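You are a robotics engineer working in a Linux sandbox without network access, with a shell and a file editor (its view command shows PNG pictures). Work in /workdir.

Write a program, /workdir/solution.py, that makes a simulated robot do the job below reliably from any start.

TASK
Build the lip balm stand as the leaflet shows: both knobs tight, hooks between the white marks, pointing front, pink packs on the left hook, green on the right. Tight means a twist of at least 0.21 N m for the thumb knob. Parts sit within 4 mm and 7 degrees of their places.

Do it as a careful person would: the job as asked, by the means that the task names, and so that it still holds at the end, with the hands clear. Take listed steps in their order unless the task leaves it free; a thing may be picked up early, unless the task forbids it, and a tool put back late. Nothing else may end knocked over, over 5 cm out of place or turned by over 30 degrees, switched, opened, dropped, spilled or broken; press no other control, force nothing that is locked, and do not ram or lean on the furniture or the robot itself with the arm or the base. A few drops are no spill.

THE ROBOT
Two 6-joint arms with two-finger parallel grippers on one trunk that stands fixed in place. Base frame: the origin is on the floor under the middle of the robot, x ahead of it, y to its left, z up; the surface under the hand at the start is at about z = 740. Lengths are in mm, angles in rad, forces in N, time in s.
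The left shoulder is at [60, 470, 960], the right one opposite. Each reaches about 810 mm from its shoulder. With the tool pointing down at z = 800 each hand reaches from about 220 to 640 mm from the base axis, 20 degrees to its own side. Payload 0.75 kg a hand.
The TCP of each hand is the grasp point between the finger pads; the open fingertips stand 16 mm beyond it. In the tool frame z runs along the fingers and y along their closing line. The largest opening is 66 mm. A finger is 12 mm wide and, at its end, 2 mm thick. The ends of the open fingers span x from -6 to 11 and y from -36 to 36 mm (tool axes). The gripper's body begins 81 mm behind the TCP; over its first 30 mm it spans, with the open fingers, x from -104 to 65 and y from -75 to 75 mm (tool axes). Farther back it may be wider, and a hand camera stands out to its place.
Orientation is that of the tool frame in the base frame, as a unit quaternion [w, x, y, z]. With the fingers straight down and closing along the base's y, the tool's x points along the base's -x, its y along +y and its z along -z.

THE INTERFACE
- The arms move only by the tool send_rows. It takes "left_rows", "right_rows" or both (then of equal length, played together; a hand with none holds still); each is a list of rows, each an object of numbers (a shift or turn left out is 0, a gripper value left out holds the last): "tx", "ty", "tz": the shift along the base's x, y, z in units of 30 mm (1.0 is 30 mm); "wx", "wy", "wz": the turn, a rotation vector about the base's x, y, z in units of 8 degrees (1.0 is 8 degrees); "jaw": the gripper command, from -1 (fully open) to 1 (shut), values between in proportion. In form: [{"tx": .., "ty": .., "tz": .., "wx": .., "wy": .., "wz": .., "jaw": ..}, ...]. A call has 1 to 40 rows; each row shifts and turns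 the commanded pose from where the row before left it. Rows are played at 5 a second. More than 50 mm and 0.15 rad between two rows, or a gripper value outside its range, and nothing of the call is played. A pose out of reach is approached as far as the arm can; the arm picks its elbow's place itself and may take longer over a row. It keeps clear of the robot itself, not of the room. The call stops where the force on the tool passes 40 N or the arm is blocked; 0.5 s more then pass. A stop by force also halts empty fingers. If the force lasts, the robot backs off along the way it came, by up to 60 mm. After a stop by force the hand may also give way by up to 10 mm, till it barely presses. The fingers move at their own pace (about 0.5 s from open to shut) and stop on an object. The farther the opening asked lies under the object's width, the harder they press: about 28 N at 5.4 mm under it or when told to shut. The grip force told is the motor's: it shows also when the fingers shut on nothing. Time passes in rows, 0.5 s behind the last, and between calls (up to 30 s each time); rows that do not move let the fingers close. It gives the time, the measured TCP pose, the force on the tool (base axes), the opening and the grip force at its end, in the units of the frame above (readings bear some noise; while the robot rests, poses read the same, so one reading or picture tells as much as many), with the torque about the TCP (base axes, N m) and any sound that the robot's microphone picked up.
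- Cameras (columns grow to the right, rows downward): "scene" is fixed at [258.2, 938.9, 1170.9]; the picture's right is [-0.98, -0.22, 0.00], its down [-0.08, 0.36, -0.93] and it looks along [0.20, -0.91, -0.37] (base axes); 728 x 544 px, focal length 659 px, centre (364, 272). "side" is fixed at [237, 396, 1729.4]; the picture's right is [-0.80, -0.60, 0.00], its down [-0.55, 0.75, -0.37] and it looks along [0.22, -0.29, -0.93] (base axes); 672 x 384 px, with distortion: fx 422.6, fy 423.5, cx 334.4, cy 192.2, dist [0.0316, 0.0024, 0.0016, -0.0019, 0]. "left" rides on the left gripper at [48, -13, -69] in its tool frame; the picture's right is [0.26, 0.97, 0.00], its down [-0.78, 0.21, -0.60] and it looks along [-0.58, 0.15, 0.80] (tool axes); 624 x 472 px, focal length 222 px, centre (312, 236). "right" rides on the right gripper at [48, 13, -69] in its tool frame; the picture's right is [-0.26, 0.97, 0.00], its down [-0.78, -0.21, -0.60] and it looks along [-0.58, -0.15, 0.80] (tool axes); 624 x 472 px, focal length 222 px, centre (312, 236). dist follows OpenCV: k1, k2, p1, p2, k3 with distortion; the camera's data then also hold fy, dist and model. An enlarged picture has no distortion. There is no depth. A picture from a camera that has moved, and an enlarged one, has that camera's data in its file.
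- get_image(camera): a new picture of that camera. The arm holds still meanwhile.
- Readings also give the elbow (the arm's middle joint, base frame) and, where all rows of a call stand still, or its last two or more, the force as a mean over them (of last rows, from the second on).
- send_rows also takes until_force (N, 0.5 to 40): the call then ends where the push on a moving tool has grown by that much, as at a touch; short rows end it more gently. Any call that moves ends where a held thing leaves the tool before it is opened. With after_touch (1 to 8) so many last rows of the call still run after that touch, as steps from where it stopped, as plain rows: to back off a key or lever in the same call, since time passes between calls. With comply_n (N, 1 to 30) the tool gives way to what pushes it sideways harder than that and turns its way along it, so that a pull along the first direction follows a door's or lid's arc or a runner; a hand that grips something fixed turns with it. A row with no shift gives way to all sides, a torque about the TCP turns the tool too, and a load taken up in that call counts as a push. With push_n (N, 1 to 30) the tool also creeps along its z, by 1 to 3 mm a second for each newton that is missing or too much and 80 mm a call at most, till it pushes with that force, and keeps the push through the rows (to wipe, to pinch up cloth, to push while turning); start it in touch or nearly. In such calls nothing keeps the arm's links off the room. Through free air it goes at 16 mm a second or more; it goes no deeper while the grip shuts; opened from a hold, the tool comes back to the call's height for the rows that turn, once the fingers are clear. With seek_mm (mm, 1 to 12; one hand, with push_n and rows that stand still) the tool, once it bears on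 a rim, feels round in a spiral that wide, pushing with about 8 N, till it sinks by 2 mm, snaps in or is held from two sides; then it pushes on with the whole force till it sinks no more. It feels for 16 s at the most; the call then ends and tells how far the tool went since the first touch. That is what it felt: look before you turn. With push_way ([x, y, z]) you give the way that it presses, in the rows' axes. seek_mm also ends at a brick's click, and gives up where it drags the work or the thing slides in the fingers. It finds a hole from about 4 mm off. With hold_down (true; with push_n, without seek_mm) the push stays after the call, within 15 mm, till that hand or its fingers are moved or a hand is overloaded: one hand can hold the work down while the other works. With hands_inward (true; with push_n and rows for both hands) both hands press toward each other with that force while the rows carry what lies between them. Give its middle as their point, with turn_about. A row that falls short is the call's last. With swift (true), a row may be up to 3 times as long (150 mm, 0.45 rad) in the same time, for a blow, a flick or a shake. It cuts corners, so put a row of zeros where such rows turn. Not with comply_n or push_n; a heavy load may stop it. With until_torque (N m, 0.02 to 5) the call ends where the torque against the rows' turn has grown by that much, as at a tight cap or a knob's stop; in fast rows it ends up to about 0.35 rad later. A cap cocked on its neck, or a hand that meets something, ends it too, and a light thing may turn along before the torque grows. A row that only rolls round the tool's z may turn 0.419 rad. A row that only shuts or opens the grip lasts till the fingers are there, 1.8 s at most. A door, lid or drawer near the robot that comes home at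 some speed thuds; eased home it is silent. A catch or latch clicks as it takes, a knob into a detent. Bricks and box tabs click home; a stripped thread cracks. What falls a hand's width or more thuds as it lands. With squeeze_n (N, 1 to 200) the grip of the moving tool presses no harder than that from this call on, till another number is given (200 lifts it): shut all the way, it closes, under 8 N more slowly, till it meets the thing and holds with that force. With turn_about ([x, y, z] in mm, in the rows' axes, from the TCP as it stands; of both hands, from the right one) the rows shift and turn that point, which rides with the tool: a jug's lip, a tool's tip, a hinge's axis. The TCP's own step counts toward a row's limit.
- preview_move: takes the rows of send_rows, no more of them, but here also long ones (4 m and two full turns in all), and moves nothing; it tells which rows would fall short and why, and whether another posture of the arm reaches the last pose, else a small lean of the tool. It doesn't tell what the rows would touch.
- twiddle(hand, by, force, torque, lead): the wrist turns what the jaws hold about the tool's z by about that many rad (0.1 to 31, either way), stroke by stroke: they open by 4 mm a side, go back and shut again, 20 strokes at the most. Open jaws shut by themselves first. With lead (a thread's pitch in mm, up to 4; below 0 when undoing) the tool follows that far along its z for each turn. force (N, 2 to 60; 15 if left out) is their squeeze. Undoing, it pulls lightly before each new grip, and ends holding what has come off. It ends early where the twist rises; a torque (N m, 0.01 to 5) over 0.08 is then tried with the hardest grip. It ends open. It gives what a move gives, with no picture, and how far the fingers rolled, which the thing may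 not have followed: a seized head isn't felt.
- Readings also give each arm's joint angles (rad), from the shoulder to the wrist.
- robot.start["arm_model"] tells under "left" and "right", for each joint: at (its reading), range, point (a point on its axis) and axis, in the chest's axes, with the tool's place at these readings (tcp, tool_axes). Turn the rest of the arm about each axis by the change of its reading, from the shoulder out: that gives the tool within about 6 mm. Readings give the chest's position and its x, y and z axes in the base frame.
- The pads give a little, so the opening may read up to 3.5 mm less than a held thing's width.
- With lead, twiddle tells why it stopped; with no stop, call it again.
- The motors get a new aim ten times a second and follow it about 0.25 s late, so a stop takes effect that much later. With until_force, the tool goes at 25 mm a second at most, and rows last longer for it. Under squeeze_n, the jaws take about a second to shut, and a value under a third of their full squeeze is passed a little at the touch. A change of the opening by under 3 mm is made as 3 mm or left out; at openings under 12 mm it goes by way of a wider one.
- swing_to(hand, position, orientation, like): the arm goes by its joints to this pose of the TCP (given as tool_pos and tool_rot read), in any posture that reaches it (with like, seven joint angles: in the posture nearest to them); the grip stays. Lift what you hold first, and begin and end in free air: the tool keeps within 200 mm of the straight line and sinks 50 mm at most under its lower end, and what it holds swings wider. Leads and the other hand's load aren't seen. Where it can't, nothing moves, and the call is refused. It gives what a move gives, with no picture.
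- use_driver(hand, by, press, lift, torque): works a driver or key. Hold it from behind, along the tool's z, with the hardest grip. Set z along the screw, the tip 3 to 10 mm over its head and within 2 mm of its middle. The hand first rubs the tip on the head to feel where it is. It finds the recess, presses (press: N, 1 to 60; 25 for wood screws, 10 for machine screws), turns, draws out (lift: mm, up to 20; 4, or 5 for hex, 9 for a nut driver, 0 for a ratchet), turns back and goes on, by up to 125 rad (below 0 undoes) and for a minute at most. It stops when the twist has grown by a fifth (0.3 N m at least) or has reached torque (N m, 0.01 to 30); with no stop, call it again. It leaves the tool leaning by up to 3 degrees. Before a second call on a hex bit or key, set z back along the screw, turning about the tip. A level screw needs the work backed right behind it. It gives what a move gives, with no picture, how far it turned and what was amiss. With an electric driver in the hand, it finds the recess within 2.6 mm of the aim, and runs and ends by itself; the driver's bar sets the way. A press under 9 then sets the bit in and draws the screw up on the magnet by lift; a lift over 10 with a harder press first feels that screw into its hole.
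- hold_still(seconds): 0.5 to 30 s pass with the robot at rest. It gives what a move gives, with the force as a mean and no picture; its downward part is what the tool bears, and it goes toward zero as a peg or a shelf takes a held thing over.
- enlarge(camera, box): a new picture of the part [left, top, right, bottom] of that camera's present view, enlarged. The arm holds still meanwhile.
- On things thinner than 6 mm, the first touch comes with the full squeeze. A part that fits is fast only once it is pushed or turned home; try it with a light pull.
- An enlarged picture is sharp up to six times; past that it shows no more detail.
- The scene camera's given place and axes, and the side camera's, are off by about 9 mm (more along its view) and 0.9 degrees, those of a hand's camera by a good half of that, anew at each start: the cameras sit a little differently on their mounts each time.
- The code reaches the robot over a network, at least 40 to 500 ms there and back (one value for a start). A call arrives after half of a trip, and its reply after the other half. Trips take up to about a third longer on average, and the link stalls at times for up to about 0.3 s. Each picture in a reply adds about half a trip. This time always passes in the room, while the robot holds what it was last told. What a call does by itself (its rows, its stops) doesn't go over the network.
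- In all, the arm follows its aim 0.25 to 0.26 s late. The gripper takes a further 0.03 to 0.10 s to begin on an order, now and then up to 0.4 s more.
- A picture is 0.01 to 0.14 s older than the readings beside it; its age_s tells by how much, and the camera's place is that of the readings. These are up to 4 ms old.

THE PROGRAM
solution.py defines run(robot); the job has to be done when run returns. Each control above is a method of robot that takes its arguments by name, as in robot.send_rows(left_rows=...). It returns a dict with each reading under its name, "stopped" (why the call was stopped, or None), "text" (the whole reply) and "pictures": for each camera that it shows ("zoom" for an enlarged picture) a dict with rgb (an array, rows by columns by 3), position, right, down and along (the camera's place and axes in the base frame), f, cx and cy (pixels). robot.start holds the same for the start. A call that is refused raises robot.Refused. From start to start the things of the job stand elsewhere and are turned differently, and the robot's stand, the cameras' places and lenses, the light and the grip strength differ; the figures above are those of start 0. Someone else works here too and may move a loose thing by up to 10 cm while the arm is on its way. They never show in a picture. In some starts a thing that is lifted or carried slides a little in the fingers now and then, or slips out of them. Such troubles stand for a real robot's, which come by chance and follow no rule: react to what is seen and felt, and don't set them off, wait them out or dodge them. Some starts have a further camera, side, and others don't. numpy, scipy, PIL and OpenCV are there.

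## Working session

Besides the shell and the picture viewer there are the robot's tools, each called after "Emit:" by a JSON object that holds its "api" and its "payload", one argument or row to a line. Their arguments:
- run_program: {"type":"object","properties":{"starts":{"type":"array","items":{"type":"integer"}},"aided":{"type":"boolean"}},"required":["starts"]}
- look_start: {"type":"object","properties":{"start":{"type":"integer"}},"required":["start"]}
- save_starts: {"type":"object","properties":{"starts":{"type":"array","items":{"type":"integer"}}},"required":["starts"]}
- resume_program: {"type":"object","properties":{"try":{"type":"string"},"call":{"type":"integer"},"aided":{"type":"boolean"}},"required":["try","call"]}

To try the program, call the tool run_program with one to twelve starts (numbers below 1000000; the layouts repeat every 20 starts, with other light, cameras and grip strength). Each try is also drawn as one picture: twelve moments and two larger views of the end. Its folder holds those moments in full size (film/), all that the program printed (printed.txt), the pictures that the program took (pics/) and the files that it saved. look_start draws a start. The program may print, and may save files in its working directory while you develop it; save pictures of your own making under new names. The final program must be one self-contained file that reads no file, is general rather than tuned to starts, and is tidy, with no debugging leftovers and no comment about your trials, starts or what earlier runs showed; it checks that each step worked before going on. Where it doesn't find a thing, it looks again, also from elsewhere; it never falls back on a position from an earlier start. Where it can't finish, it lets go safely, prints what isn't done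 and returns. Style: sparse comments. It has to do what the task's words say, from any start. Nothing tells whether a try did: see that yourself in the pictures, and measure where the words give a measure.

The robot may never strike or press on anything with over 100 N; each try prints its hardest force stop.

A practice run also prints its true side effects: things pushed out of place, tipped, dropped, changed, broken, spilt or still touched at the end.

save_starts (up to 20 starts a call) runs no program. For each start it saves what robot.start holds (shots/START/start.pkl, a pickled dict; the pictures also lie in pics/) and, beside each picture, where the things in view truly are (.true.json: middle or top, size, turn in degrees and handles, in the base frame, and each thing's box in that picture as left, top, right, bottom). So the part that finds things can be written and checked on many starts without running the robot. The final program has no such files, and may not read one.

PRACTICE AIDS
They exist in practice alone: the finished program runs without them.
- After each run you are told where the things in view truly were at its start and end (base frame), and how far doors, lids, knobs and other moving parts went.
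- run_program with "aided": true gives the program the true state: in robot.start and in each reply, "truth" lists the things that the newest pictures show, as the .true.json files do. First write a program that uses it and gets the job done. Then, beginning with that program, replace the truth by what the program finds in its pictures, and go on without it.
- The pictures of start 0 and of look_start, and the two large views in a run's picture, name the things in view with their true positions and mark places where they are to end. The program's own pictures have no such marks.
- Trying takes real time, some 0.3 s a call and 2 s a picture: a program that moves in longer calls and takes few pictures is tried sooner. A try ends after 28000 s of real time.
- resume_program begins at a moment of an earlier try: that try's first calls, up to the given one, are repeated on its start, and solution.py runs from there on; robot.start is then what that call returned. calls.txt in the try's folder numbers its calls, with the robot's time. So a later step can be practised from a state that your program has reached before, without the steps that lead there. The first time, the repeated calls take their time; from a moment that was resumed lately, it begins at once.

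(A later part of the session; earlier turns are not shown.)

```bash
cd /workdir; cat src/j_main.py; cat src/g_plan.py
```

```text
from i_job import *

# ---------------------------------------------------------------- the job

ATTEMPTS = 8


class Job:
    def __init__(self, robot):
        self.world = World(robot)
        self.hands, self.finder = Hands(self.world), Finder(self.world)
        self.planner = self.hands.planner
        self.base, self.steps = leaflet_steps()
        self.places = sum(self.steps, [])
        self.base.part = next(body for body in self.world.lost if body.kind == "foot")
        self.reviewed = False

    def spares(self, kind):
        """The parts of this kind that aren't mounted; one that is in a hand comes alone."""
        loose = [part for part in self.world.all(kind) if not any(place.part is part for place in self.places)]
        return [part for part in loose if part.parent in self.world.arms] or loose

    def cost(self, part, place):
        plan = self.planner.plan(part, place.ways(self.base.part.pose))
        return plan.cost if plan else 40

    def choose(self, places):
        """The price of the place to fill next, its part and the place, with an eye on the step's other place."""
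        loads, options = [arm.load for arm in self.world.arms if arm.load], []
        for place in places:
            for part in self.spares(place.kind):
                price, kept = self.cost(part, place), (part.parent, part.local)
                total = price - 100 * (part in loads)
                part.parent, part.local, place.part = self.base.part, place.nominal, part
                for other in places:
                    if other is not place and not loads:
                        total += 0.9 * min([self.cost(spare, other) for spare in self.spares(other.kind)], default=0)
                (part.parent, part.local), place.part = kept, None
                options.append((total, price, part, place))
        return min(options, key=lambda option: option[0])[1:]

    def draw_foot(self):
        """Draws the foot toward where the hands get at it best; False if that can't be done."""
        pull = None if any(arm.load for arm in self.world.arms) else self.planner.drag(self.base.part)
        if pull:
            self.hands.drag(self.base.part, *pull)
        return bool(pull)

    def mount(self, part, place):
        hands, self.reviewed = self.hands, False
        seat = place.seat @ place.turn(hands.fetch(part, place.ways(self.base.part.pose)))
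        skill = dict(post=hands.set_post, bar=hands.set_bar, knob=hands.set_knob, hook=hands.set_hook).get(place.kind, hands.set_pack)
        skill(part, place, seat)

    def misfit(self, place):
        """Looks how far a mounted part is from its seat."""
        world, part, support, pivot = self.world, place.part, place.on.part, place.fit.pivot
        part.loosen(np.divide(place.fit.sigmas, 2))
        world.survey(part, support, np.r_[outline(part), around(apply(part.pose, pivot), 30)], tolerance(0.9, 0.9, 2, 2.5),
                     world.nearest(part.pose[:3, 3]), 2, [support.parent] * bool(support.parent))
        return gap(place.seat @ shift(pivot), part.seat @ shift(pivot))

    def finish(self, place):
        """Tightens, or checks and corrects, a part that has been put in its place."""
        if place.kind == "knob":
            good = self.hands.tighten(place.part, place.on.part)
        else:
            good = (np.abs(self.misfit(place)) <= place.fit.limits).all()
        if not good:
            place.corrections += 1
            if place.corrections <= 4 and (place.kind == "knob" or self.correct(place)):
                return
            print("The %s may sit amiss." % place.name)
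        place.done = True

    def correct(self, place):
        """Slides a hook or a pack to its place; a post or the bar is left to be taken up again."""
        part = place.part
        if place.kind in ("post", "bar"):
            place.part = None
            return True
        plan = self.planner.shifting(part, place.on.part.pose @ place.seat)
        if plan:
            self.reviewed = False
            self.hands.grasp(plan.arm, part, plan.grip)
            place.part = None
            (self.hands.slide_hook if place.kind == "hook" else self.hands.slide_pack)(part, place)
        return bool(plan)

    def advance(self):
        """Does the next thing that the leaflet asks for; at the end it checks the hooks and packs once more."""
        step = next((step for step in self.steps if not all(place.done for place in step)), None)
        if step is None:
            for place in sum(self.steps[3:], []):
                place.done, self.reviewed = False, True
            return
        waiting = [place for place in step if not place.done]
        begun = [place for place in waiting if place.part]
        if begun:
            return self.finish(begun[0])
        ahead = waiting + (self.steps[4] if step is self.steps[3] else [])
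        if not all(self.planner.reaches(place, self.base.part) for place in ahead) and self.draw_foot():
            return
        price, part, place = self.choose(waiting)
        if price < 40 or not self.draw_foot():
            self.mount(part, place)

    def withdraw(self, arm):
        """Frees the hand from whatever it was doing."""
        world, part, arm.ahead = self.world, arm.load, []
        if not part:
            if world.clearance(arm, arm.width)(arm.q[None])[0] < 15:
                arm.grip(min(66, max(arm.width + 8, 14)))
                world.retreat(arm)
            return
        for place in self.places:
            if place.kind == part.kind and not place.part and place.on.part in world.things:
                corners = place.on.part.pose @ place.way
                way = np.array([pose[:3, 3] for a, b in zip(corners, corners[1:]) for pose in between(a, b, 4)])
                k = np.argmin(norm(way - part.pose[:3, 3]))
                if k and norm(way[k] - part.pose[:3, 3]) < 30:
                    path = arm.solve(np.array([shift(point - way[k]) @ arm.pose for point in way[k::-1]]))
                    if arm.chain.follows(path):
                        world.make_room(arm, path)
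                        arm.drive(path)
                    return

    def recover(self, trouble):
        """Gets the hands clear and finds again what has gone missing."""
        world, near = self.world, None
        body = trouble.body if isinstance(trouble, Missing) and trouble.body in world.things else None
        for arm in world.arms:
            self.withdraw(arm)
        if body and body.parent in world.arms:
            if not self.hands.find_in_hand(body):
                self.hands.lay_down(body)
        elif body:
            world.forget(body)
        for place in self.places:
            if place.part not in world.things:
                place.part, place.done = None, False
        for lost in [lost for lost in world.lost if world.stocked]:
            near = apply(lost.pose, lost.shape.middle)
            for place in self.places:
                if place.kind == lost.kind and not place.part and place.on.part in world.things and lost in world.lost:
                    if norm(gap(place.on.part.pose @ place.seat, lost.pose)[:3]) < 90 and self.finder.probe(
                            lost, place.on.part, place.seat, np.add(place.fit.sigmas, place.fit.stray), place.fit.pivot):
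                        place.part = lost
        self.finder.take_stock(near)

    def let_go(self):
        """Leaves both hands empty and clear of the work, as far as that can be done."""
        for arm in sorted(self.world.arms, key=lambda arm: bool(arm.load)) * 2:
            try:
                self.withdraw(arm)
                if arm.load:
                    self.hands.lay_down(arm.load)
                self.world.park(arm)
            except Trouble as trouble:
                print("While withdrawing:", trouble)

    def run(self):
        best, failures, trouble = 0, 0, Trouble()
        for arm in self.world.arms:
            self.world.gauge_fingers(arm)
        while failures < ATTEMPTS and not (self.reviewed and all(place.done for place in self.places)):
            try:
                if trouble:
                    self.recover(trouble)
                trouble = None
                self.advance()
            except Trouble as new:
                print("Trying again:", new)
                trouble, failures = new, failures + 1
            if sum(place.done for place in self.places) > best:
                best, failures = best + 1, 0
        self.let_go()
        undone = [place.name for place in self.places if not place.done]
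        print("Not done: " + ", ".join(undone) if undone else "The stand is built.")


def run(robot):
    Job(robot).run()
from collections import namedtuple
from f_world import *

# ---------------------------------------------------------------- choosing grasps

FOOT_RIM, FOOT_GYRATION = oblong(118, 77) + 8 * Z, 95.0
HANDY, ALOFT = frame(rotation(-90 * DEG * Z), [450, 140, TABLE]), shift(0, 0, 1e3)
KNOB_GRIP, STROKE_STEP, LEAD, BLISTER = 12.5 * Z, 0.135, 1.25 / (2 * np.pi), 24


def resting(kind, *turns):
    """The poses in which a part, turned by these degrees about y and then x, lies on the plane z = 0."""
    shape, out = SHAPES[kind], []
    for about_y, about_x in turns:
        M = spin(about_x * DEG * X) @ spin(about_y * DEG * Y) @ shift(-shape.middle)
        out.append(shift(0, 0, -apply(M, shape.corners)[:, 2].min()) @ M)
    return out


RESTS = {kind: resting(kind, *turns) for kind, turns in dict(
    rack=[(0, 0)], foot=[(0, 0)], block=[(0, 0)], post=[(0, 90)], bar=[(0, 0), (0, 90)], knob=[(0, 0), (0, 180), (0, 90)],
    hook=[(90, 6), (-90, 6), (0, 8), (180, 0)], pink=[(0, 90), (0, -90)], green=[(0, 90), (0, -90)]).items()}


Grip = namedtuple("Grip", "pose width entry span cost loose")
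Grip.__doc__ = """The tool's pose in a part's frame and the opening, while it holds and as it comes; a price, and a further
one for mounting the part with it."""


def grips(points, closing, approach, pitches, width, cost, loose=0.0):
    out = []
    for point, pitch, flip in itertools.product(points, pitches, (1, -1)):
        pose = facing(rotation(closing * pitch * DEG) @ approach, flip * closing, point) @ shift(-PAD)
        out.append(Grip(pose, width, pose, width, cost(np.array(point), abs(pitch)), loose))
    return out


def post_grips():
    """A post that lies close to something tall is taken askew; it rolls flat against the pads."""
    out, places = [], np.outer([45, 75, 100, 125, 150, 175], Z)
    for closing, approach in [(X, Y), (X, -Y), (Y, X), (Y, -X)]:
        def price(point, pitch):
            return abs(point[2] - 110) / 60 + pitch / 60
        out += grips(places, closing, approach, range(-60, 61, 15), 16, price)
        for roll in np.array([-24, -14, 14, 24]) * DEG:
            for grip in grips(places[:4] - 12 * abs(roll) * approach, closing, approach, range(-45, 46, 15), 16, price):
                out.append(grip._replace(entry=spin(roll * Z) @ grip.pose, span=round(16 + 12 * abs(roll)), cost=grip.cost + 6 * abs(roll)))
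    return out


def all_grips(kind):
    ring = range(-165, 181, 15)
    if kind == "post":
        return post_grips()
    if kind == "bar":
        points = [(x, 0, 10) for x in (-60, -30, 0, 30, 60)]
        return (grips(points, Y, -Z, ring, 6, lambda p, a: abs(p[0]) / 25 + a / 120)
                + grips(points, Z, Y, ring, 20, lambda p, a: abs(p[0]) / 25 + 1.5))
    if kind == "knob":
        round_ = sum((grips([KNOB_GRIP], rotation(Z * a * DEG) @ X, -Z, ring, 30, lambda p, a: a / 40) for a in range(0, 180, 15)), [])
        return [grip._replace(pose=grip.pose @ shift(PAD * X), entry=grip.pose @ shift(PAD * X)) for grip in round_]
    if kind == "hook":
        out = grips(list(itertools.product((-9, -5, 0, 5, 9), [0], (1, -2, -5))), Y, -Z, range(-105, 106, 15), 12,
                    lambda p, a: abs(p[0]) / 15 + (p[2] + 5) / 8)
        for depth, roll in itertools.product((24, 45, 68), range(-90, 90, 15)):
            out += grips([rod_point(depth)], rotation(Y * roll * DEG) @ X, Y, ring, 4, lambda p, a: 0.6 + depth / 60 + abs(roll) / 90,
                         3 if depth < 30 else np.inf)
        return out
    points = [(s * x, 0, z) for s in (-1, 1) for x, z in ((16, 104), (16, 87), (20, 55), (20, 28))] + [(0, 0, 7), (0, 0, 86)]
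    out = grips(points, Y, -Z, ring, 2, lambda p, a: 0.6 * (p[2] < 80))
    for side in (-1, 1):
        out += grips([(0, side * 8, z) for z in (35, 55)], X, -side * Y, range(-45, 46, 15), BLISTER, lambda p, a: 6 + a / 60, 4)
    return out


def stacked(grips):
    return Grip(*(np.array(values) for values in zip(*grips)))


def pick(grips, k):
    return Grip(*(values[k] for values in grips))


def fitting_grips(arm, kind):
    """The grips at which only the pads meet the part."""
    grips = stacked(all_grips(kind))
    blocks, good = [(ALOFT @ pose, half) for pose, half in SHAPES[kind].blocks], np.zeros(len(grips.pose), bool)
    for width in set(grips.width):
        k = grips.width == width
        good[k] = block_gap(moved_balls(ALOFT @ grips.pose[k], arm.hand_balls(width + 6)), blocks) > 1.4
    return pick(grips, good)


Plan = namedtuple("Plan", "cost arm grip meeting second", defaults=(None, None))


class Planner:
    def __init__(self, world):
        self.world = world
        self.grips = {kind: fitting_grips(world.arms[0], kind) for kind in ("post", "bar", "knob", "hook", *PACKS)}

    def shun(self, kind, grip):
        """Makes a grip that has failed dearer, and those like it."""
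        grips = self.grips[kind]
        grips.cost[np.abs((grips.entry - grip.entry) * [1, 1, 1, 0.01]).max((1, 2)) < 0.3] += 1.5

    def price(self, arm, tools, widths, skip, spare=6.0, least=0.8):
        """What it costs the arm to go along each row of tool poses; infinite where it has less than the least room."""
        Q = arm.solve(tools)
        slack = arm.chain.slack(Q).min(1) + 0.085 * (least < 0)
        smooth = np.abs(np.diff(Q, axis=1)).max((1, 2)) < 0.9
        cost, blocks = np.full(len(tools), np.inf), self.world.blocks(skip)
        body = self.world.clearance(arm, None, skip, alone=True, load=False)
        for width in set(widths):
            k = np.flatnonzero((slack > 0.05) & smooth & (widths == width))
            if len(k):
                fingers = block_gap(moved_balls(tools[k], arm.finger_balls(width + spare)), blocks).min(1)
                k, fingers = k[fingers > least], fingers[fingers > least]
            if len(k):
                room = body(Q[k].reshape(-1, 6)).reshape(len(k), -1).min(1)
                cost[k] = np.where(room > least, 8 / (np.abs(room) + 3) + 1.5 / (np.abs(fingers) + 0.5) + 0.12 / slack[k], np.inf)
        return cost

    def allows(self, arm, tool, width, part):
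        """Whether a pose that sight has corrected is still about possible."""
        return np.isfinite(self.price(arm, np.array([[tool, tool]]), np.array([width]), self.world.members(part), 0, -4)[0])

    def taking(self, arm, part, grips):
        at = part.pose @ grips.entry
        return self.price(arm, np.stack([at @ BACK, at @ shift(0, 0, -20), at, LIFT @ at], 1), grips.span, [part])

    def putting(self, arm, part, ways, grips):
        """For each grip the price of the best of the ways, and that way's number."""
        costs = []
        for way in ways:
            tools = np.array(way) @ grips.pose[:, None]
            costs.append(self.price(arm, np.concatenate([tools, tools[:, -1:] @ BACK], 1), grips.width, [part]))
        return np.min(costs, 0) + grips.loose, np.argmin(costs, 0)

    def meeting(self, giver, taker, part, given, taken):
        """Where the part can pass from one hand to the other with these grips: a price and the part's pose."""
        world, n = self.world, 1500
        H = np.tile(np.eye(4), (n, 1, 1))
        H[:, :3, :3] = Rotation.from_quat(world.random.normal(size=(n, 4))).as_matrix()
        H[:, :3, 3] = world.random.uniform([270, -230, 880], [480, 230, 1130], (n, 3)) - H[:, :3, :3] @ part.shape.middle
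        Q = [arm.solve(np.stack([H @ grip.pose @ BACK, H @ grip.pose], 1)) for arm, grip in ((giver, given), (taker, taken))]
        slack = np.minimum(giver.chain.slack(Q[0]), taker.chain.slack(Q[1])).min(1)
        slack[np.abs(np.diff(np.concatenate(Q, 2), axis=1)).max((1, 2)) > 0.6] = 0
        k = np.argsort(-slack)[:50]
        k = k[slack[k] > 0.12]
        if not len(k):
            return np.inf, None
        a, b = Q[0][k, 1], Q[1][k, 1]
        rooms = [world.clearance(arm, 30, [part], alone=True, load=False)(q) for arm, q in ((giver, a), (taker, b))]
        rooms += [block_gap(moved_balls(H[k], part.shape.balls), world.blocks([part])),
                  ball_gap(giver.limb_balls(a), taker.limb_balls(b)),
                  ball_gap(moved_balls(H[k], part.shape.balls), np.concatenate([giver.limb_balls(a), taker.limb_balls(b)], 1))]
        room = np.min(rooms, 0)
        cost = np.where(room > 20, 20 / np.maximum(room, 1) + 0.15 / slack[k], np.inf)
        return cost.min(), H[k[cost.argmin()]]

    def passing(self, giver, part, given, first, second):
        """The cheapest change of hands, from the grips given at the prices first to any grip at the prices second."""
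        taker, grips, pairs, plans = self.world.other(giver), self.grips[part.kind], [], []
        second = np.where(grips.span == grips.width, second, np.inf)
        options = [[k for k in np.argsort(cost)[:150] if np.isfinite(cost[k])] for cost in (first, second)]
        if not all(options):
            return None
        theirs = np.array([np.concatenate([moved_balls(grips.pose[j] @ shift(0, 0, back), taker.hand_balls(grips.width[j] + 14))
                                           for back in (0, -25)]) for j in options[1]])
        for i in options[0]:
            room = ball_gap(theirs, moved_balls(given.pose[i], giver.hand_balls(given.width[i] + 10)))
            opposed = grips.pose[options[1], :3, 2] @ given.pose[i, :3, 2]
            pairs += [(first[i] + second[j] + 25 / r + max(0, o), i, j) for j, r, o in zip(options[1], room, opposed) if r > 6]
        for cost, i, j in sorted(pairs)[:40]:
            if len(plans) < 4:
                extra, pose = self.meeting(giver, taker, part, pick(given, i), pick(grips, j))
                plans += [Plan(cost + extra + 2.5, giver, pick(given, i), pose, pick(grips, j))] * bool(np.isfinite(extra))
        return min(plans, key=lambda plan: plan.cost, default=None)

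    def held(self, part):
        pose, width = inverse(part.seat), max(part.parent.width, 0)
        return stacked([Grip(pose, width, pose, width, 0.0, part.parent.hold.loose)])

    def plan(self, part, ways):
        """How to get the part into a hand that can take it along one of the ways; None if there is no way."""
        world, grips, plans = self.world, self.grips[part.kind], []
        puts = {arm: self.putting(arm, part, ways, grips)[0] + grips.cost for arm in world.arms}
        if part.parent in world.arms:
            given = self.held(part)
            plans.append(Plan(self.putting(part.parent, part, ways, given)[0][0], part.parent, pick(given, 0)))
            takes = {part.parent: np.zeros(1)}
        else:
            given, takes = grips, {arm: self.taking(arm, part, grips) for arm in world.arms}
            for arm in world.arms:
                k = np.argmin(takes[arm] + puts[arm])
                plans.append(Plan((takes[arm] + puts[arm])[k], arm, pick(grips, k)))
        for arm in takes:
            first, second = takes[arm] + given.cost * 0.7, puts[world.other(arm)]
            if first.min() + second.min() + 3.5 < min(plan.cost for plan in plans):
                plans += filter(None, [self.passing(arm, part, given, first, second)])
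        for arm in takes:
            # The other hand can hold the part while this one changes its grip.
            if np.isfinite(puts[arm]).any() and not np.isfinite([plan.cost for plan in plans]).any():
                second = grips.cost + 8 + world.random.uniform(0, 2, len(grips.cost))
                plans += filter(None, [self.passing(arm, part, given, takes[arm] + given.cost * 0.7, second)])
        best = min(plans, key=lambda plan: plan.cost)
        return best if np.isfinite(best.cost) else None

    def shifting(self, part, goal):
        """The hand and the grip for sliding a mounted part to a pose near by; None if there is none."""
        grips = self.grips[part.kind]
        here, there = part.pose @ grips.pose, goal @ grips.pose
        tools = np.stack([here @ BACK, here @ shift(0, 0, -20), here, there, there @ BACK], 1)
        costs = np.array([self.price(arm, tools, grips.width, [part]) for arm in self.world.arms]) + grips.cost + grips.loose
        hand, k = np.unravel_index(costs.argmin(), costs.shape)
        return Plan(costs[hand, k], self.world.arms[hand], pick(grips, k)) if np.isfinite(costs[hand, k]) else None

    def reaches(self, place, foot):
        """Whether some hand can serve the place with the foot where it is."""
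        grips = self.grips[place.kind]
        ways = place.ways(foot.pose)
        if place.kind == "knob" and self.stroke(place.part, foot.pose @ place.nominal)[0] is None:
            return False
        return any((self.putting(arm, None, ways, grips)[0] < 5).sum() >= 3 for arm in self.world.arms)

    def drag(self, foot):
        """The pull at a socket or post that brings the foot nearest to facing the robot: hand, fork and the foot's poses."""
        world, stand, options = self.world, self.world.members(foot), []
        rim = np.linspace(FOOT_RIM, np.roll(FOOT_RIM, -1, 0), 16).reshape(-1, 3) @ np.eye(3, 4)
        blocks = [(ALOFT @ pose, half) for pose, half in world.blocks(stand)]

        def room(M):
            return block_gap(moved_balls(ALOFT @ M, rim), blocks)

        def awkwardness(M):
            d = gap(M, HANDY)
            return np.hypot(norm(d[:2]) / 100, d[5] / 0.8)

        least, now = min(15, room(foot.pose) - 1), awkwardness(foot.pose)
        for side, way in itertools.product((-1, 1), unit(circle(1, 16))):
            pin, poses = np.array([side * SOCKET_X, STAND_Y, 32]), [foot.pose]
            pin[2] += 30 * any(post.seat[0, 3] * side > 0 for post in stand if post.kind == "post")
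            turn = np.cross(pin, way) * Z / FOOT_GYRATION ** 2
            step = nudge(np.eye(4), np.r_[way, turn] * 10 / norm(way + np.cross(turn, pin)))
            while len(poses) < 11 and room(poses[-1] @ step) > least:
                poses.append(poses[-1] @ step)
                if len(poses) in (5, 7, 9, 11) and awkwardness(poses[-1]) < now - 0.1:
                    options.append((awkwardness(poses[-1]), pin, way, np.array(poses)))
        for _, pin, way, poses in sorted(options, key=lambda option: option[0]):
            forks = stacked(grips([pin], way, -Z, range(-80, 81, 10), 30 if pin[2] > 48 else 40, lambda p, a: 0))
            along = np.concatenate([poses[::2] @ forks.pose[:, None], (poses[-1] @ forks.pose @ BACK)[:, None]], 1)
            costs = [self.price(arm, np.stack([along[:, 0] @ BACK, along[:, 0]], 1), forks.width, [], 12)
                     + self.price(arm, along, forks.width, stand, 25) for arm in world.arms]
            hand, k = np.unravel_index(np.argmin(costs), np.shape(costs))
            if costs[hand][k] < 3.5:
                return world.arms[hand], pick(forks, k), poses
        return None

    def berth(self, part):
        """A pose just over a free spot of the table, lying if possible, where the hand can let go of the part."""
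        world, poses, costs = self.world, [], []
        level = frame(part.pose[:3, :3]) @ shift(-part.shape.middle)
        level = shift(0, 0, -apply(level, part.shape.corners)[:, 2].min()) @ level
        x, rests = world.all("rack")[0].pose[0, 3], [rest @ spin(k * np.pi / 2 * Z * (part.kind == "post")) for rest in RESTS[part.kind] for k in range(4)]
        for rest in (rests + [level] * 4) * (600 // (len(rests) + 4)):
            at = world.random.uniform([x - 130, -420, TABLE + 1], [x + 100, 300, TABLE + 1])
            poses.append(shift(at) @ spin(world.random.uniform(0, 2 * np.pi) * Z) @ rest)
            costs.append(10.0 * (rest is level))
        poses, arm = np.array(poses), part.parent
        room = block_gap(moved_balls(ALOFT @ poses, part.shape.balls), [(ALOFT @ M, half) for M, half in world.blocks([part])])
        tools = poses @ inverse(part.seat)
        costs += self.price(arm, np.stack([LIFT @ tools, tools, tools @ BACK], 1), np.full(len(poses), arm.width), [part])
        costs += np.where(room > 8, 60 / np.maximum(room, 1), np.inf)
        return poses[costs.argmin()] if np.isfinite(costs.min()) else None

    def stroke(self, knob, pose):
        """The hand and its poses, in the frame of the knob at pose, for the best clockwise stroke."""
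        best = 0, None, None
        for arm, pitch in ((a, p) for p in sorted(range(-70, 71, 10), key=abs) for a in self.world.arms):
            grip = facing(rotation(X * pitch * DEG) @ -Z, X, KNOB_GRIP) @ shift(-PAD * [0.4, 0, 1])
            grips = np.array([spin(-Z * STROKE_STEP * k) @ grip for k in range(100)])
            tools, run = pose @ grips, 0
            ways = np.stack([tools @ shift(0, 0, -25), tools], 1)
            free = self.price(arm, ways, np.full(100, 31), [knob], 12) < 3.2
            smooth = np.r_[False, np.abs(np.diff(arm.solve(tools), axis=0)).max(1) < 0.33]
            for k in range(100):
                run = free[k] * (run * smooth[k] + 1)
                score = run / (1 + abs(pitch) / 40)
                if run >= 5 and score > best[0]:
                    best = score, arm, grips[k + 1 - run:k + 1]
            if best[0] > 35:
                break
        return best[1:]


# ---------------------------------------------------------------- where the parts go

Fit = namedtuple("Fit", "pivot sigmas stray limits")
Fit.__doc__ = "How a part sits: about which of its points, how exactly as a rule and after a mishap, and how far off it may be."
HUNG = Fit(HOLE, [1.5, 2, 0.7, 0.05, 0.03, 0.06], [0, 8, 0, 0.03, 0.03, 0.1], [3.5, 2.8, 3, 10 * DEG, 6 * DEG, 5.5 * DEG])
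FITS = dict(post=Fit(20 * Z, [0.3, 0.3, 1, 0.012, 0.012, 0.02], [0, 0, 5, 0, 0, 0], [3, 3, 3.5, 0.07, 0.07, 0.2]),
            bar=Fit(0 * Z, [2, 2, 1, 0.01, 0.01, 0.012], [0, 0, 6, 0, 0.05, 0], [8, 8, 3.5, 0.1, 0.04, 0.1]),
            knob=Fit(0 * Z, [0.3, 0.3, 1.5, 0.01, 0.01, 0.001], [0, 0, 3, 0, 0, 0], None),
            hook=Fit(0 * Z, [1.5, 0.2, 1.5, 0.03, 0.01, 0.01], [6, 0, 1, 0, 0, 0], [2.6, 3, 3, 0.1, 0.1, 0.1]),
            pink=HUNG, green=HUNG)


class Place:
    """A part's seat in the frame of the place that carries it, and the way in; turns counts its like-looking turns."""

    def __init__(self, name, kind, on, seat, way, turns=1):
        self.name, self.kind, self.on, self.seat, self.way, self.turns = name, kind, on, seat, np.array(way), turns
        self.under, self.fit = on.nominal if on else np.eye(4), FITS.get(kind)
        self.nominal, self.part, self.done, self.corrections = self.under @ seat, None, False, 0

    def turn(self, k):
        return spin(Z * 2 * np.pi * k / self.turns)

    def ways(self, foot):
        return [foot @ self.under @ self.way @ self.turn(k) for k in range(self.turns)]


def leaflet_steps():
    """The foot's place, and the places of each step. The foot's front is -y, its left -x."""
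    def lowered(name, kind, on, point, heights, turns):
        return Place(name, kind, on, shift(point), [shift(point + h * Z) for h in heights], turns)

    def hung(row, colour, hook, depth):
        way = [shift(rod_point(y) - HOLE) for y in (25 - ROD_TIP[1], -ROD_TIP[1], -ROD_KNEE[1], depth)]
        return Place("%s %s pack" % (row, colour), colour, hook, shift(0, 0, -3.9) @ way[-1], way)

    sides = (("left", -1), ("right", 1))
    foot = Place("foot", "foot", None, np.eye(4), [])
    posts = [lowered(name + " post", "post", foot, [s * SOCKET_X, STAND_Y, FLOOR_Z], (73, 48, 0), 4) for name, s in sides]
    bar = lowered("cross bar", "bar", foot, [0, STAND_Y, SHOULDER_Z], (67, 42, 0), 2)
    knobs = [lowered(name + " knob", "knob", post, [0, 0, BAR_Z - FLOOR_Z], (47, 22, 8), 5) for (name, _), post in zip(sides, posts)]
    hooks = [lowered(name + " hook", "hook", bar, [s * HOOK_X, 0, 20], (48, 23, 0), 1) for name, s in sides]
    rows = [[hung(row, colour, hook, depth) for colour, hook in zip(PACKS, hooks)] for row, depth in (("rear", 28), ("front", 58))]
    return foot, [posts, [bar], knobs, hooks] + rows
```

```bash
cd /workdir; cat src/i_job.py; cat src/f_world.py
```

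```text
from h_find import *

# ---------------------------------------------------------------- handling the parts

CREEP = 2.9
MOST_PULL = GIVE * [7, 9, 7, 2, 2, 0.5]


class Hands:
    """The skills. Each raises Trouble if it doesn't come off."""

    def __init__(self, world):
        self.world, self.planner = world, Planner(world)

    def opening(self, arm, part, tool, width):
        """The widest useful opening that the neighbours leave room for."""
        blocks, spares = self.world.blocks([part]), np.array([16, 13, 10, 8, 6])
        rooms = np.array([block_gap(moved_balls(tool, arm.finger_balls(width + spare)), blocks) for spare in spares])
        return width + spares[np.argmax(rooms >= np.minimum(rooms[-1], spares / 2) - 0.5)]

    def grasp(self, arm, part, grip):
        world = self.world
        giver = part.parent if part.parent in world.arms else None
        world.travel(arm, arm.solve(part.pose @ grip.entry @ BACK), self.opening(arm, part, part.pose @ grip.entry, grip.span))
        for back in (-18, -4):
            near = around(apply(part.pose @ grip.entry, PAD), 18)
            points = near if back > -10 and part.kind in ("post", "bar") else np.r_[near, outline(part)]
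            if not part.parent:
                part.loosen(LYING)
            world.survey(part, arm, points, tolerance(1.2, 1.2, 2.5, 2.5), None if giver else world.other(arm), 1)
            if not self.planner.allows(arm, part.pose @ grip.entry, grip.span, part):
                raise Trouble("the %s has shifted" % NAMES[part.kind])
            if not arm.line(part.pose @ grip.entry @ shift(0, 0, back), 6):
                raise Trouble("something is in the way to the " + NAMES[part.kind])
            arm.settle(part.pose @ grip.entry @ shift(0, 0, back))
        for _ in range(2):
            arm.settle(part.pose @ grip.entry, rounds=2)
            off = gap(np.eye(4), inverse(arm.pose @ shift(PAD)) @ part.pose @ grip.entry @ shift(PAD)) * [1, 0, 1, 0, 1, 0]
            if norm(off[:3]) < 2.8:
                arm.grip(0, squeeze_n=10 if grip.width == BLISTER else 200)
                break
        if grip.span > grip.width and grip.width + 1 < arm.width < grip.span + 2:
            self.draw_out(arm, part)
            raise Trouble("the %s had to be drawn into the open first" % NAMES[part.kind])
        if not max(0.22 * grip.width, grip.width - 4.5) < arm.width < grip.width + 1.9:
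            self.planner.shun(part.kind, grip)
            raise Trouble("the %s wasn't caught" % NAMES[part.kind])
        if part.parent in world.all("block"):
            part.parent.loosen(2 * LYING)
        askew = 1 + (grip.span > grip.width)
        part.place(arm, nudge(shift(PAD), off) @ inverse(grip.pose @ shift(PAD)), askew * IN_HAND, apply(grip.pose, PAD))
        arm.load, arm.hold = part, grip
        if giver:
            self.release(giver)

    def draw_out(self, arm, post):
        """Slides a post that has stayed askew between the fingers toward the side that the hand leans to."""
        way, start = unit(np.cross(post.pose[:3, 2], Z)), arm.pose
        moves = np.array([shift(-np.sign(way @ start[:3, 2]) * way * far + 2 * Z) for far in range(15, 51, 5)])
        blocks = [(ALOFT @ pose, half) for pose, half in self.world.blocks([post])]
        balls = np.r_[moved_balls(post.pose, post.shape.balls), moved_balls(start, arm.hand_balls(arm.width + 11))]
        move = moves[np.argmax(np.minimum(block_gap(moved_balls(ALOFT @ moves, balls), blocks), 15) + np.arange(len(moves)) / 10)]
        arm.line(move @ start, 4)
        post.place(None, shift(gap(start, arm.pose)[:3] * [1, 1, 0]) @ post.pose, FLAT, apply(inverse(post.pose) @ start, PAD))
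        self.release(arm)
        self.world.survey(post, arm, outline(post), tolerance(1.5, 1.5, 2, 2), self.world.other(arm), 1)

    def release(self, arm):
        arm.load = None
        arm.grip(arm.width + 11)
        self.world.retreat(arm)

    def check_hold(self, part):
        part.loosen(SLIP / 2)
        self.world.survey(part, part.parent, outline(part), tolerance(1.5, 1.5, 2.5, 2.5), self.world.other(part.parent), 1)

    def find_in_hand(self, part):
        """Looks for a held part that has slid or swung far in the fingers."""
        world, arm, seat = self.world, part.parent, part.seat
        for swing in np.array([0, 25, -25, 50, -50, 80, -80]) * DEG:
            part.place(arm, spin(swing * Y, PAD) @ seat, 2.5 * SLIP, apply(inverse(seat), PAD))
            try:
                world.survey(part, arm, outline(part), tolerance(1.5, 1.5, 2.5, 2.5), world.other(arm), 1 + (swing == 0))
                return True
            except Missing:
                part.place(arm, seat, SLIP, apply(inverse(seat), PAD))
        return False

    def lay_down(self, part):
        """Puts the held part on the table, where it has to be found anew."""
        arm, pose = part.parent, self.planner.berth(part)
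        if pose is not None:
            self.world.travel(arm, arm.solve(LIFT @ pose @ inverse(part.seat)))
            arm.line(pose @ inverse(part.seat), 4, until_force=15)
            part.place(None, part.pose, FALLEN)
            self.release(arm)
            self.world.forget(part)

    def fetch(self, part, ways):
        """Gets the part into a hand and to the start of one of the ways; gives that way's number."""
        world, planner = self.world, self.planner
        for _ in range(7):
            plan = planner.plan(part, ways)
            if plan is None:
                break
            arm, taker = plan.arm, world.other(plan.arm)
            if arm.load is not part:
                self.grasp(arm, part, plan.grip)
                arm.line(LIFT @ arm.pose, 6)
                self.check_hold(part)
            elif not plan.second:
                way = planner.putting(arm, part, ways, planner.held(part))[1][0]
                world.travel(arm, arm.solve(ways[way][0] @ inverse(part.seat)))
                return way
            else:
                world.travel(arm, arm.solve(plan.meeting @ plan.grip.pose))
                self.check_hold(part)
                if norm(gap(inverse(plan.grip.pose), part.seat)[3:]) < 8 * DEG:
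                    self.grasp(taker, part, plan.second)
                    self.check_hold(part)
        if part.parent in world.arms:
            self.lay_down(part)
        raise Trouble("no way to handle the " + NAMES[part.kind])

    def align(self, part, target, seat, point, points, tolerances, also=()):
        """Brings the held part to a pose in the target's frame, checked by sight."""
        world, arm = self.world, part.parent
        for look in range(3):
            world.survey(part, target, points, tolerances, world.other(arm), 1 if look else 3, also)
            miss = gap(part.pose @ shift(point), target.pose @ seat @ shift(point))
            if norm(miss[:3]) < 2.5 and norm(miss[3:]) < 1.2 * DEG and look:
                return
            tool = target.pose @ seat @ inverse(part.seat)
            if not self.planner.allows(arm, tool, arm.width, part):
                raise Trouble("the %s has shifted in the fingers" % NAMES[part.kind])
            arm.settle(tool, apply(part.seat, point))

    def offset(self, part, target, seat):
        return apply(inverse(target.pose @ seat), part.pose[:3, 3])

    def sink(self, part, target, seat, rim, stir):
        """Lowers the held part past a rim that lies this high over its seat; where it catches, it stirs and comes anew."""
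        arm, aim = part.parent, np.zeros(3)

        def tool(offset):
            return target.pose @ seat @ shift(offset) @ inverse(part.seat)

        for peck in range(3):
            if peck:
                arm.line(tool(aim + (rim + 4) * Z), 3)
                arm.settle(tool(aim + (rim + 4) * Z), part.seat[:3, 3], 0.7, 2)
            arm.line(tool(aim + (rim - 6) * Z), 2)
            landed = self.offset(part, target, seat)
            if landed[2] > rim - 3.5:
                ring = [tool(aim + point + (rim - 3) * Z) for point in circle(1.5 * stir, 8)] + [tool(aim + (rim - 6) * Z)]
                arm.drive(arm.solve(np.array(ring)), force=-4 * Z, point=part.seat[:3, 3])
            if self.offset(part, target, seat)[2] < rim - 3.5:
                return arm.line(tool(-2 * Z), 3)
            aim = (aim - 0.6 * landed + self.world.random.normal(0, 0.4 * stir, 3)) * [1, 1, 0]
        return False

    def insert(self, part, target, seat, rim, point, points, tolerances, also=(), stir=1.1):
        """Lowers the held part to its seat and sees that it has got there."""
        world, arm = self.world, part.parent
        for _ in range(6):
            self.align(part, target, shift(0, 0, rim + 5) @ seat, point, points, tolerances, also)
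            sunk = self.sink(part, target, seat, rim, stir)
            self.steady()
            part.loosen(SLIP / 2)
            if sunk:
                world.survey(part, target, np.r_[points, outline(part)], tolerance(1.2, 1, 3, 5), world.other(arm), 2, also)
                miss = self.offset(part, target, seat)
                if miss[2] < 3 and norm(miss[:2]) < 6:
                    return
            arm.line(shift(0, 0, max(3, rim + 6 - self.offset(part, target, seat)[2])) @ arm.pose, 3)
        raise Trouble("the %s doesn't go into its place" % NAMES[part.kind])

    def leave(self, part, place, rise=0.0):
        """Lets go of a part that now rests at its place."""
        arm, place.part = part.parent, part
        part.place(place.on.part, shift(0, 0, rise) @ place.seat, place.fit.sigmas, place.fit.pivot)
        self.release(arm)
        self.steady()

    def steady(self):
        """The stand's top has some play and its foot slides, so they may lie elsewhere after a touch."""
        for foot in self.world.all("foot"):
            foot.loosen(LYING / 4)
            for body in self.world.all("post", "bar"):
                if body.parent is foot:
                    body.loosen([0, 0, 0, 0.008, 0.008, 0.005] if body.kind == "post" else [1.5, 1.5, 0.1, 0.008, 0.002, 0.008])

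    def set_post(self, post, place, seat):
        world, foot = self.world, place.on.part
        mouth = apply(foot.pose @ seat, 36 * Z)
        world.survey(post, foot, np.r_[outline(post), around(mouth, 20)], tolerance(1.5, 1.5, 0.7, 2), world.other(post.parent))
        self.insert(post, foot, seat, 36, 0 * Z, around(mouth + 8 * Z, 24), tolerance(0.6, 1, 1, 1.5))
        self.leave(post, place)

    def set_bar(self, bar, place, seat):
        world, foot, posts = self.world, place.on.part, self.world.all("post")
        studs = np.concatenate([around(apply(post.pose, 224 * Z), 25) for post in posts])
        world.survey(bar, foot, np.r_[studs, outline(bar)], tolerance(1, 1.5, 1, 1), world.other(bar.parent), 3, posts)
        self.insert(bar, foot, seat, 33, 0 * Z, studs, tolerance(0.6, 1, 1, 0.4), posts)
        self.leave(bar, place)

    def set_knob(self, knob, place, seat):
        post = place.on.part
        top = around(apply(post.pose, 224 * Z), 28)
        self.insert(knob, post, shift(0, 0, 7.9) @ seat, 6, 0 * Z, top, tolerance(0.5, 1, 2, 1e3), self.world.all("bar"))
        self.leave(knob, place, 7.9)

    def thread_left(self, knob, post, watcher):
        """How far the knob has yet to turn before it meets the bar."""
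        world, points = self.world, around(knob.pose[:3, 3] + 5 * Z, 28)
        knob.loosen([0, 0, 0.5, 0, 0, 0])
        self.steady()
        world.survey(knob, post, points, tolerance(1, 0.25, 3, 1e3), watcher, 2, world.all("bar"))
        return (knob.seat[2, 3] - BAR_Z + FLOOR_Z) / LEAD

    def tighten(self, knob, post):
        """Runs the knob down in long strokes, then in short ones; True once it has stood up to the twist more than once."""
        world = self.world
        arm, grips = self.planner.stroke(knob, knob.pose)
        if arm is None:
            raise Trouble("no way to turn the knob")
        stride, swift = (3, dict(swift=True)) if grips[0][2, 2] < -0.99 else (1, {})
        arm.ahead = arm.solve(knob.pose @ grips[::3])
        world.travel(arm, arm.solve(knob.pose @ grips[0] @ BACK), 43)
        world.survey(knob, arm, around(knob.pose[:3, 3], 40), tolerance(1, 1, 1e3, 1e3), world.other(arm), 1, [post])
        arm.line(knob.pose @ grips[0], 6)
        left, firm, crept, unseen, stalled = self.thread_left(knob, post, world.other(arm)), 0, 0, 0, 0
        while firm < 3 and crept < 12:
            arm.settle(knob.pose @ grips[0])
            path = arm.solve(knob.pose @ grips)
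            world.make_room(arm, path)
            arm.grip(0, squeeze_n=200)
            if not 26 < arm.width < 34:
                raise Trouble("the knob wasn't caught")
            if left > CREEP:
                path = path[:int((left - CREEP + 0.8) / STROKE_STEP) + 1]
                arm.drive(path[::-stride][::-1], force=-3 * Z, **swift)
            else:
                path, twist = path[:7], 0
                for q in np.linspace(path[0], path[-1], 12)[1:]:
                    if twist < 0.42:
                        arm.drive([q])
                        twist = max(twist, arm.twist)
                firm += 1.5 if twist >= 0.42 else twist > -0.3 * grips[0][2, 2]
            done = np.argmin(np.abs(path - arm.q).max(1))
            arm.drive([arm.q])
            arm.grip(43)
            arm.drive(path[:done + 1:stride][::-1], **swift)
            arm.learn()
            turned = done * STROKE_STEP
            crept, unseen = crept + max(turned, 0.5) * (left <= CREEP), unseen + max(turned, 0.5)
            knob.local, left = shift(0, 0, -LEAD * min(turned, max(left, 0))) @ knob.local, left - turned
            if unseen > 4 or left < 6:
                hoped, left = left, self.thread_left(knob, post, world.other(arm))
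                stalled, unseen = (stalled + unseen) * (left > hoped + 0.6 * unseen and left > CREEP), 0
            if stalled > 14:
                raise Trouble("the knob doesn't run down")
        arm.ahead = []
        world.retreat(arm)
        post.parent.loosen(3 * LYING)
        world.survey(post.parent, arm, outline(post.parent), tolerance(2, 2, 2, 1), world.other(arm), 1)
        return firm >= 2 and left < CREEP

    def set_hook(self, hook, place, seat):
        world, bar = self.world, place.on.part
        world.survey(hook, bar, outline(hook, bar), tolerance(1.5, 1.5, 1, 0.6), world.other(hook.parent))
        saddle = around(apply(bar.pose @ seat, 8 * Z), 30)
        self.insert(hook, bar, shift(0, -0.4, 0) @ seat, 17, -17 * Z, saddle, tolerance(0.5, 1, 1.5, 1), stir=1.5)
        self.slide_hook(hook, place)

    def slide_hook(self, hook, place):
        """Centres the held hook between its marks and lets go."""
        world, bar, arm = self.world, place.on.part, hook.parent
        for _ in range(4):
            hook.loosen(SLIP / 3)
            world.survey(hook, bar, around(hook.pose[:3, 3], 35), tolerance(0.5, 1, 3, 3), world.other(arm), 1)
            miss = gap(place.seat, inverse(bar.pose) @ hook.pose)
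< truncated lines 283-346 >
..., 0, -45), shift(0, 0, 45)
LYING = np.array([1, 1, 0.05, 0.0004, 0.0004, 0.015])
IN_HAND = np.array([1.5, 0.5, 2.5, 0.025, 0.05, 0.025])
SLIP = np.array([2.5, 0.2, 2.5, 0.008, 0.08, 0.008])
TRUNK, LOADED = (shift(0, 0, TABLE), np.array([170, 800, 90])), np.array([75, 150, 120])
UNSEEN = [(shift(0, 0, TABLE), np.array([900, 900, 145])), (shift(800, 0, TABLE), np.array([190, 900, 330])),
          (shift(500, 850, TABLE), np.array([300, 230, 230]))]


def outline(*bodies):
    return np.concatenate([apply(body.pose, body.shape.corners) for body in bodies])


def around(point, size):
    return point + size * CUBE


def tolerance(across, up, tilt, turn):
    return [across, across, up, tilt * DEG, tilt * DEG, turn * DEG]


class World:
    """The arms, the things that have been located and those that are lost."""

    def __init__(self, robot):
        self.robot, self.belief, self.things = robot, Belief(), []
        self.arms = [Arm(self, hand) for hand in HANDS]
        self.scene = Camera(self.belief, robot.start, "scene")
        self.fingers = [Body(self.belief, kind) for kind in ("fingera", "fingerb")]
        self.lost = [Body(self.belief, kind) for kind in NAMES for _ in range(1 + (kind in ("knob", "post", "hook", *PACKS)))]
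        self.stocked, self.random = False, np.random.default_rng(0)

    def call(self, name, **arguments):
        try:
            reply = getattr(self.robot, name)(**arguments)
        except self.robot.Refused as refusal:
            for arm in self.arms:
                arm.resume()
            raise Trouble(str(refusal))
        if "left_joint angles" in reply:
            for arm in self.arms:
                arm.read(reply)
        return reply

    def other(self, arm):
        return self.arms[arm is self.arms[0]]

    def nearest(self, point):
        """The empty hand that is best placed to look at this point."""
        return min(self.arms, key=lambda arm: norm(arm.chain.shoulder - point) + 1e4 * bool(arm.load))

    def all(self, *kinds):
        return [body for body in self.things if body.kind in kinds]

    def members(self, body):
        """The body and all that it carries."""
        return [body] + [member for thing in self.things if thing.parent is body for member in self.members(thing)]

    def admit(self, body):
        self.lost.remove(body)
        self.things.append(body)

    def forget(self, body):
        """The foot and the block only ever slide, and take along what they carry."""
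        for member in [body] if body.kind in ("foot", "block") else self.members(body):
            self.things.remove(member)
            self.lost.append(member)

    # ---- keeping clear

    def room(self):
        """What is to be kept clear of besides the parts: the leaning leaflets, the things beyond the rack and the shirts."""
        if len(self.all(*LARGE)) < 3:
            return [TRUNK, *UNSEEN]
        rack = self.all("rack")[0].pose[:3, 3]
        leaflets = shift(rack[0] + 172, rack[1], TABLE) @ spin(30 * DEG * Y) @ shift(100, 0, 150)
        return [TRUNK, (leaflets, np.array([100, 560, 170])), (shift(rack + 280 * Y), np.array([300, 220, 220])),
                (shift(450, -680, TABLE), np.array([300, 250, 80]))] + [(self.all("block")[0].pose, LOADED)] * (not self.stocked)

    def blocks(self, skip=(), room=True):
        out = self.room() if room else []
        for body in self.things:
            if body not in skip and body.parent not in self.arms:
                M = body.pose
                out += [(M @ pose, half) for pose, half in body.shape.blocks]
        return out

    def load_balls(self, arm):
        return moved_balls(arm.load.seat, arm.load.shape.balls) if arm.load else np.zeros((0, 4))

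    def clearance(self, arm, width, skip=(), alone=False, load=True):
        """A function that tells how much room the arm has in postures Q."""
        blocks, other = self.blocks(skip), self.other(arm)
        hand = np.r_[arm.hand_balls(width), self.load_balls(arm)[:None if load else 0]]
        far = hand[(hand[:, 2] > -140) & ((np.arange(len(hand)) % 3 == 0) | (hand[:, 3] > 9))]
        others = np.r_[moved_balls(other.pose, other.hand_balls(other.width)), other.limb_balls(other.q)]
        if other.load and other.load not in skip:
            others = np.r_[others, moved_balls(other.pose, self.load_balls(other))]

        def room(Q):
            M, limb = arm.pose_at(Q), arm.limb_balls(Q)
            balls = np.concatenate([moved_balls(M, hand), limb[:, :-2]], 1)
            least = np.minimum(block_gap(balls, blocks), ball_gap(moved_balls(M, far), limb[:, 1:]) + 30)
            return least if alone else np.minimum(least, ball_gap(balls, others) - 4)
        return room

    def travel(self, arm, goal, width=None):
        """Takes the arm to a posture by a free way; the other arm makes room if it has to."""
        for attempt in range(4):
            room = self.clearance(arm, max(arm.width, width or 0))
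            alone = self.clearance(arm, max(arm.width, width or 0), alone=True)(goal[None])[0]
            way = room(goal[None])[0] >= min(alone, 12) - 1 or attempt
            way = route(arm, arm.q, goal, room, 28 if attempt < 2 else 14) if way else None
            if way is None:
                self.park(self.other(arm))
                continue
            if arm.load:
                arm.load.loosen(SLIP)
            if not arm.drive(arm.paced(way, room), width):
                raise Trouble("the %s arm was stopped on its way" % arm.hand)
            arm.learn()
            return
        raise Trouble("no free way for the %s arm" % arm.hand)

    def make_room(self, arm, path):
        """Sends the other arm away if it stands near this path."""
        other = self.other(arm)
        if ball_gap(arm.balls(path, arm.width), other.balls(other.q, other.width)).min() < 10:
            self.park(other)

    def park(self, arm):
        """Takes an empty hand up and aside."""
        rest = arm.solve(facing(-Z, Y, [270, -arm.side * 350, 1090]))
        if arm.load or np.abs(arm.q - rest).max() < 0.15:
            return
        for margin in (28, 8, 8):
            room = self.clearance(arm, arm.width)
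            way = route(arm, arm.q, rest, room, margin)
            if way is not None and arm.drive(arm.paced(way, room)):
                return
            self.shy(arm)
        raise Trouble("the %s arm can't withdraw" % arm.hand)

    def shy(self, arm):
        """Makes the short move that gains the most room."""
        ends = np.clip(arm.q + self.random.normal(0, 0.1, (200, 6)), arm.chain.low, arm.chain.high)
        ways = np.linspace(arm.q, ends, 9, axis=1)[:, 1:]
        room = self.clearance(arm, arm.width)(ways.reshape(-1, 6)).reshape(len(ways), -1)
        arm.drive(ways[np.argmax(np.minimum(room, 25).sum(1) + 20 * room.min(1))])

    def retreat(self, arm):
        """Draws the open hand back along its fingers, as far as the arm reaches."""
        path = np.r_[[arm.q], arm.solve(np.array(between(arm.pose, arm.pose @ BACK, 7)))]
        reached = max([k for k in range(2, len(path) + 1) if arm.chain.follows(path[:k])], default=1)
        if reached > 1:
            self.make_room(arm, path[1:reached])
            arm.drive(path[1:reached])
        if reached < 5:
            self.shy(arm)

    # ---- looking

    def cover(self, body, x):
        out = [solid for arm in self.arms for solid in arm.solids(x)]
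        for thing in self.things:
            if thing is not body:
                out += carried(thing.shape.solids, thing.state(x)[0] if thing.parent else nudge(thing.local, x[thing.part]))
        return out

    def snap(self, camera, points, margin=15.0):
        box, lens = camera.lens.framing(points, margin)
        if lens.f > 1.1 * camera.lens.f:
            return Picture(self.call("enlarge", camera=camera.name, box=[int(v) for v in box])["pictures"]["zoom"], camera)
        return Picture(self.call("get_image", camera=camera.name)["pictures"][camera.name], camera)

    def fit(self, picture, body):
        """Matches the body in the picture: True if it is there, False if not, None if the picture can't tell."""
        match, held = Match(self.belief, [(picture, body)], self.cover).run(), body.parent in self.arms
        if match.count < 14:
            return None
        # A long thing that has slid along itself still fits fairly well.
        for times, enough in ((2.5, 0.8 if held and body.kind in ("post", "bar") else 0.56), (6, 0.45)):
            if match.quality < enough:
                kept = self.belief.P.copy()
                body.loosen(np.minimum(times * (SLIP if held else body.sigmas), np.repeat([15, 0.25], 3)))
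                wide = Match(self.belief, [(picture, body)], self.cover).run()
                better = wide.quality > max(0.5, match.quality + 0.08) and wide.count >= max(14, 0.6 * match.count)
                if better and (match.quality < 0.4 or wide.apart(match) > 1.2):
                    match = wide
                else:
                    self.belief.P = kept
        if match.quality < 0.38:
            return False
        match.accept()
        return True

    def look(self, camera, bodies, points):
        picture = self.snap(camera, points)
        return {body: self.fit(picture, body) for body in bodies}

    def gauge_fingers(self, arm):
        """Finds where the hand's camera sits from the fingers that it sees."""
        for width in (36, 64):
            arm.grip(width)
            picture = self.snap(arm.camera, apply(arm.pose, [[0, -width / 2, 10], [0, width / 2, 10], [0, 0, -15]]), 22)
            for finger, side in zip(self.fingers, (-1, 1)):
                finger.place(arm, shift(0, side * arm.width / 2, 0), [0.2, 0.4, 0.2, 0.001, 0.001, 0.001])
            match = Match(self.belief, [(picture, finger) for finger in self.fingers], lambda body, x: []).run()
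            if match.quality > 0.5:
                match.accept()

    def doubt(self, a, b, point, tolerances):
        """The derivative by the state of how a lies against b at point, in units of the tolerances."""
        (A, Ja), (B, Jb) = a.state(self.belief.x), b.state(self.belief.x)
        J = (lever(point - A[:3, 3]) @ Ja - lever(point - B[:3, 3]) @ Jb) / np.array(tolerances)[:, None]
        return J

    def promise(self, lens, bodies, J):
        """The doubt that a picture through this lens would leave."""
        match = Match(self.belief, [(lens, body) for body in bodies], self.cover)
        information = np.eye(len(match.z))
        for m in match.sample(match.z):
            if len(m.edge) >= 14:
                information += (m.across.T * (0.6 * m.credit / m.sigma ** 2)) @ m.across
        gain = J @ match.basis
        return np.trace(J @ self.belief.P @ J.T - gain @ (np.eye(len(match.z)) - np.linalg.inv(information)) @ gain.T)

    def viewpoints(self, arm, points, tried, count=14, steep=(0.05, 1.2)):
        """Free postures from which the arm's camera sees most of these points."""
        n, centre = 1500, points.mean(0)
        azimuth, rise = self.random.uniform(0, 2 * np.pi, n), self.random.uniform(*steep, n)
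        ways = np.c_[np.cos(azimuth) * np.cos(rise), np.sin(azimuth) * np.cos(rise), np.sin(rise)]
        near = max(170, 1.5 * norm(points - centre).max())
        distance = self.random.uniform(near, near + 230, n)
        eyes = centre + ways * distance[:, None]
        down = unit(np.cross(ways, self.random.normal(size=(n, 3))))
        C = np.tile(np.eye(4), (n, 1, 1))
        C[:, :3] = np.stack([np.cross(down, -ways), down, -ways, eyes], -1)
        Q = arm.solve(C @ spin(-0.4 * X) @ inverse(arm.camera.seat))
        fresh = np.min([1 - ways @ unit(eye - centre) for eye in tried] + [np.ones(n)], 0) > 0.04
        order = np.flatnonzero((arm.chain.slack(Q) > 0.12) & fresh)[:160]
        other = self.other(arm)
        if len(order):
            order = order[self.clearance(arm, arm.width)(Q[order]) > 25]
        if len(order):
            swept = other.balls(np.array([other.q, *other.ahead]), other.width)[:, ::2].reshape(-1, 4)
            order = order[ball_gap(arm.balls(Q[order], arm.width)[:, ::2], swept) > 25]
        solids = other.solids(self.belief.x) + [s for b in self.all("rack") for s in carried(b.shape.solids, b.pose)]
        fingers, cost, chosen = carried(arm.finger_solids(), inverse(arm.camera.seat)), [], []
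        for k in order:
            seen = apply(spin(0.4 * X) @ inverse(C[k]), points)
            unseen = hidden(points, eyes[k], solids) | hidden(seen, 0 * Z, fingers) | ~arm.camera.lens.inside(seen)
            cost.append(1.5 * unseen.mean() + distance[k] / 900 + np.abs(Q[k] - arm.q).max() / 12)
        for k in order[np.argsort(cost)]:
            if len(chosen) < count and all(ways[k] @ ways[j] < 0.96 for j in chosen):
                chosen.append(k)
        return Q[chosen]

    def best_view(self, arm, bodies, points, J, tried, **options):
        now, scores = arm.q, []
        candidates = self.viewpoints(arm, points, tried, **options)
        for arm.q in candidates:
            left = self.promise(arm.camera.lens.framing(points, 15)[1], bodies, J)
            scores.append(np.log(left) + 0.08 * np.abs(arm.q - now).max())
        arm.q = now
        return candidates[np.argmin(scores)] if scores else None

    def survey(self, a, b, points, tolerances, watcher, moves=3, also=()):
        """Looks, and moves the watcher to look again, till it is known how a lies against b."""
        bodies = [body for body in (*also, b, a) if body not in self.arms]
        cameras, tried, votes = [self.scene] + [arm.camera for arm in self.arms], [], {body: [] for body in bodies}

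        def there(body):
            return 2 * votes[body].count(True) > max(0, votes[body].count(False) - 1)

        for move in range(moves + 1):
            J = self.doubt(a, b, points.mean(0), tolerances)
            while cameras:
                now = np.trace(J @ self.belief.P @ J.T)
                left = [self.promise(camera.lens.framing(points, 15)[1], bodies, J) for camera in cameras]
                if there(a) and (now < 1 or min(left) > 0.93 * now):
                    break
                camera = cameras.pop(int(np.argmin(left)))
                for body, seen in self.look(camera, bodies, points).items():
                    votes[body].append(seen)
                tried.append(camera.pose[:3, 3])
            known = there(a) and np.trace(J @ self.belief.P @ J.T) < 1
            if move == moves or not watcher or known or votes[a].count(False) >= 4:
                break
            goal = self.best_view(watcher, bodies, points, J, tried)
            if goal is None:
                break
            self.travel(watcher, goal)
            cameras = [watcher.camera]
        if b in votes and not there(b) and votes[b].count(False) >= 2:
            raise Missing(b)
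        if not there(a):
            raise Missing(a)
```

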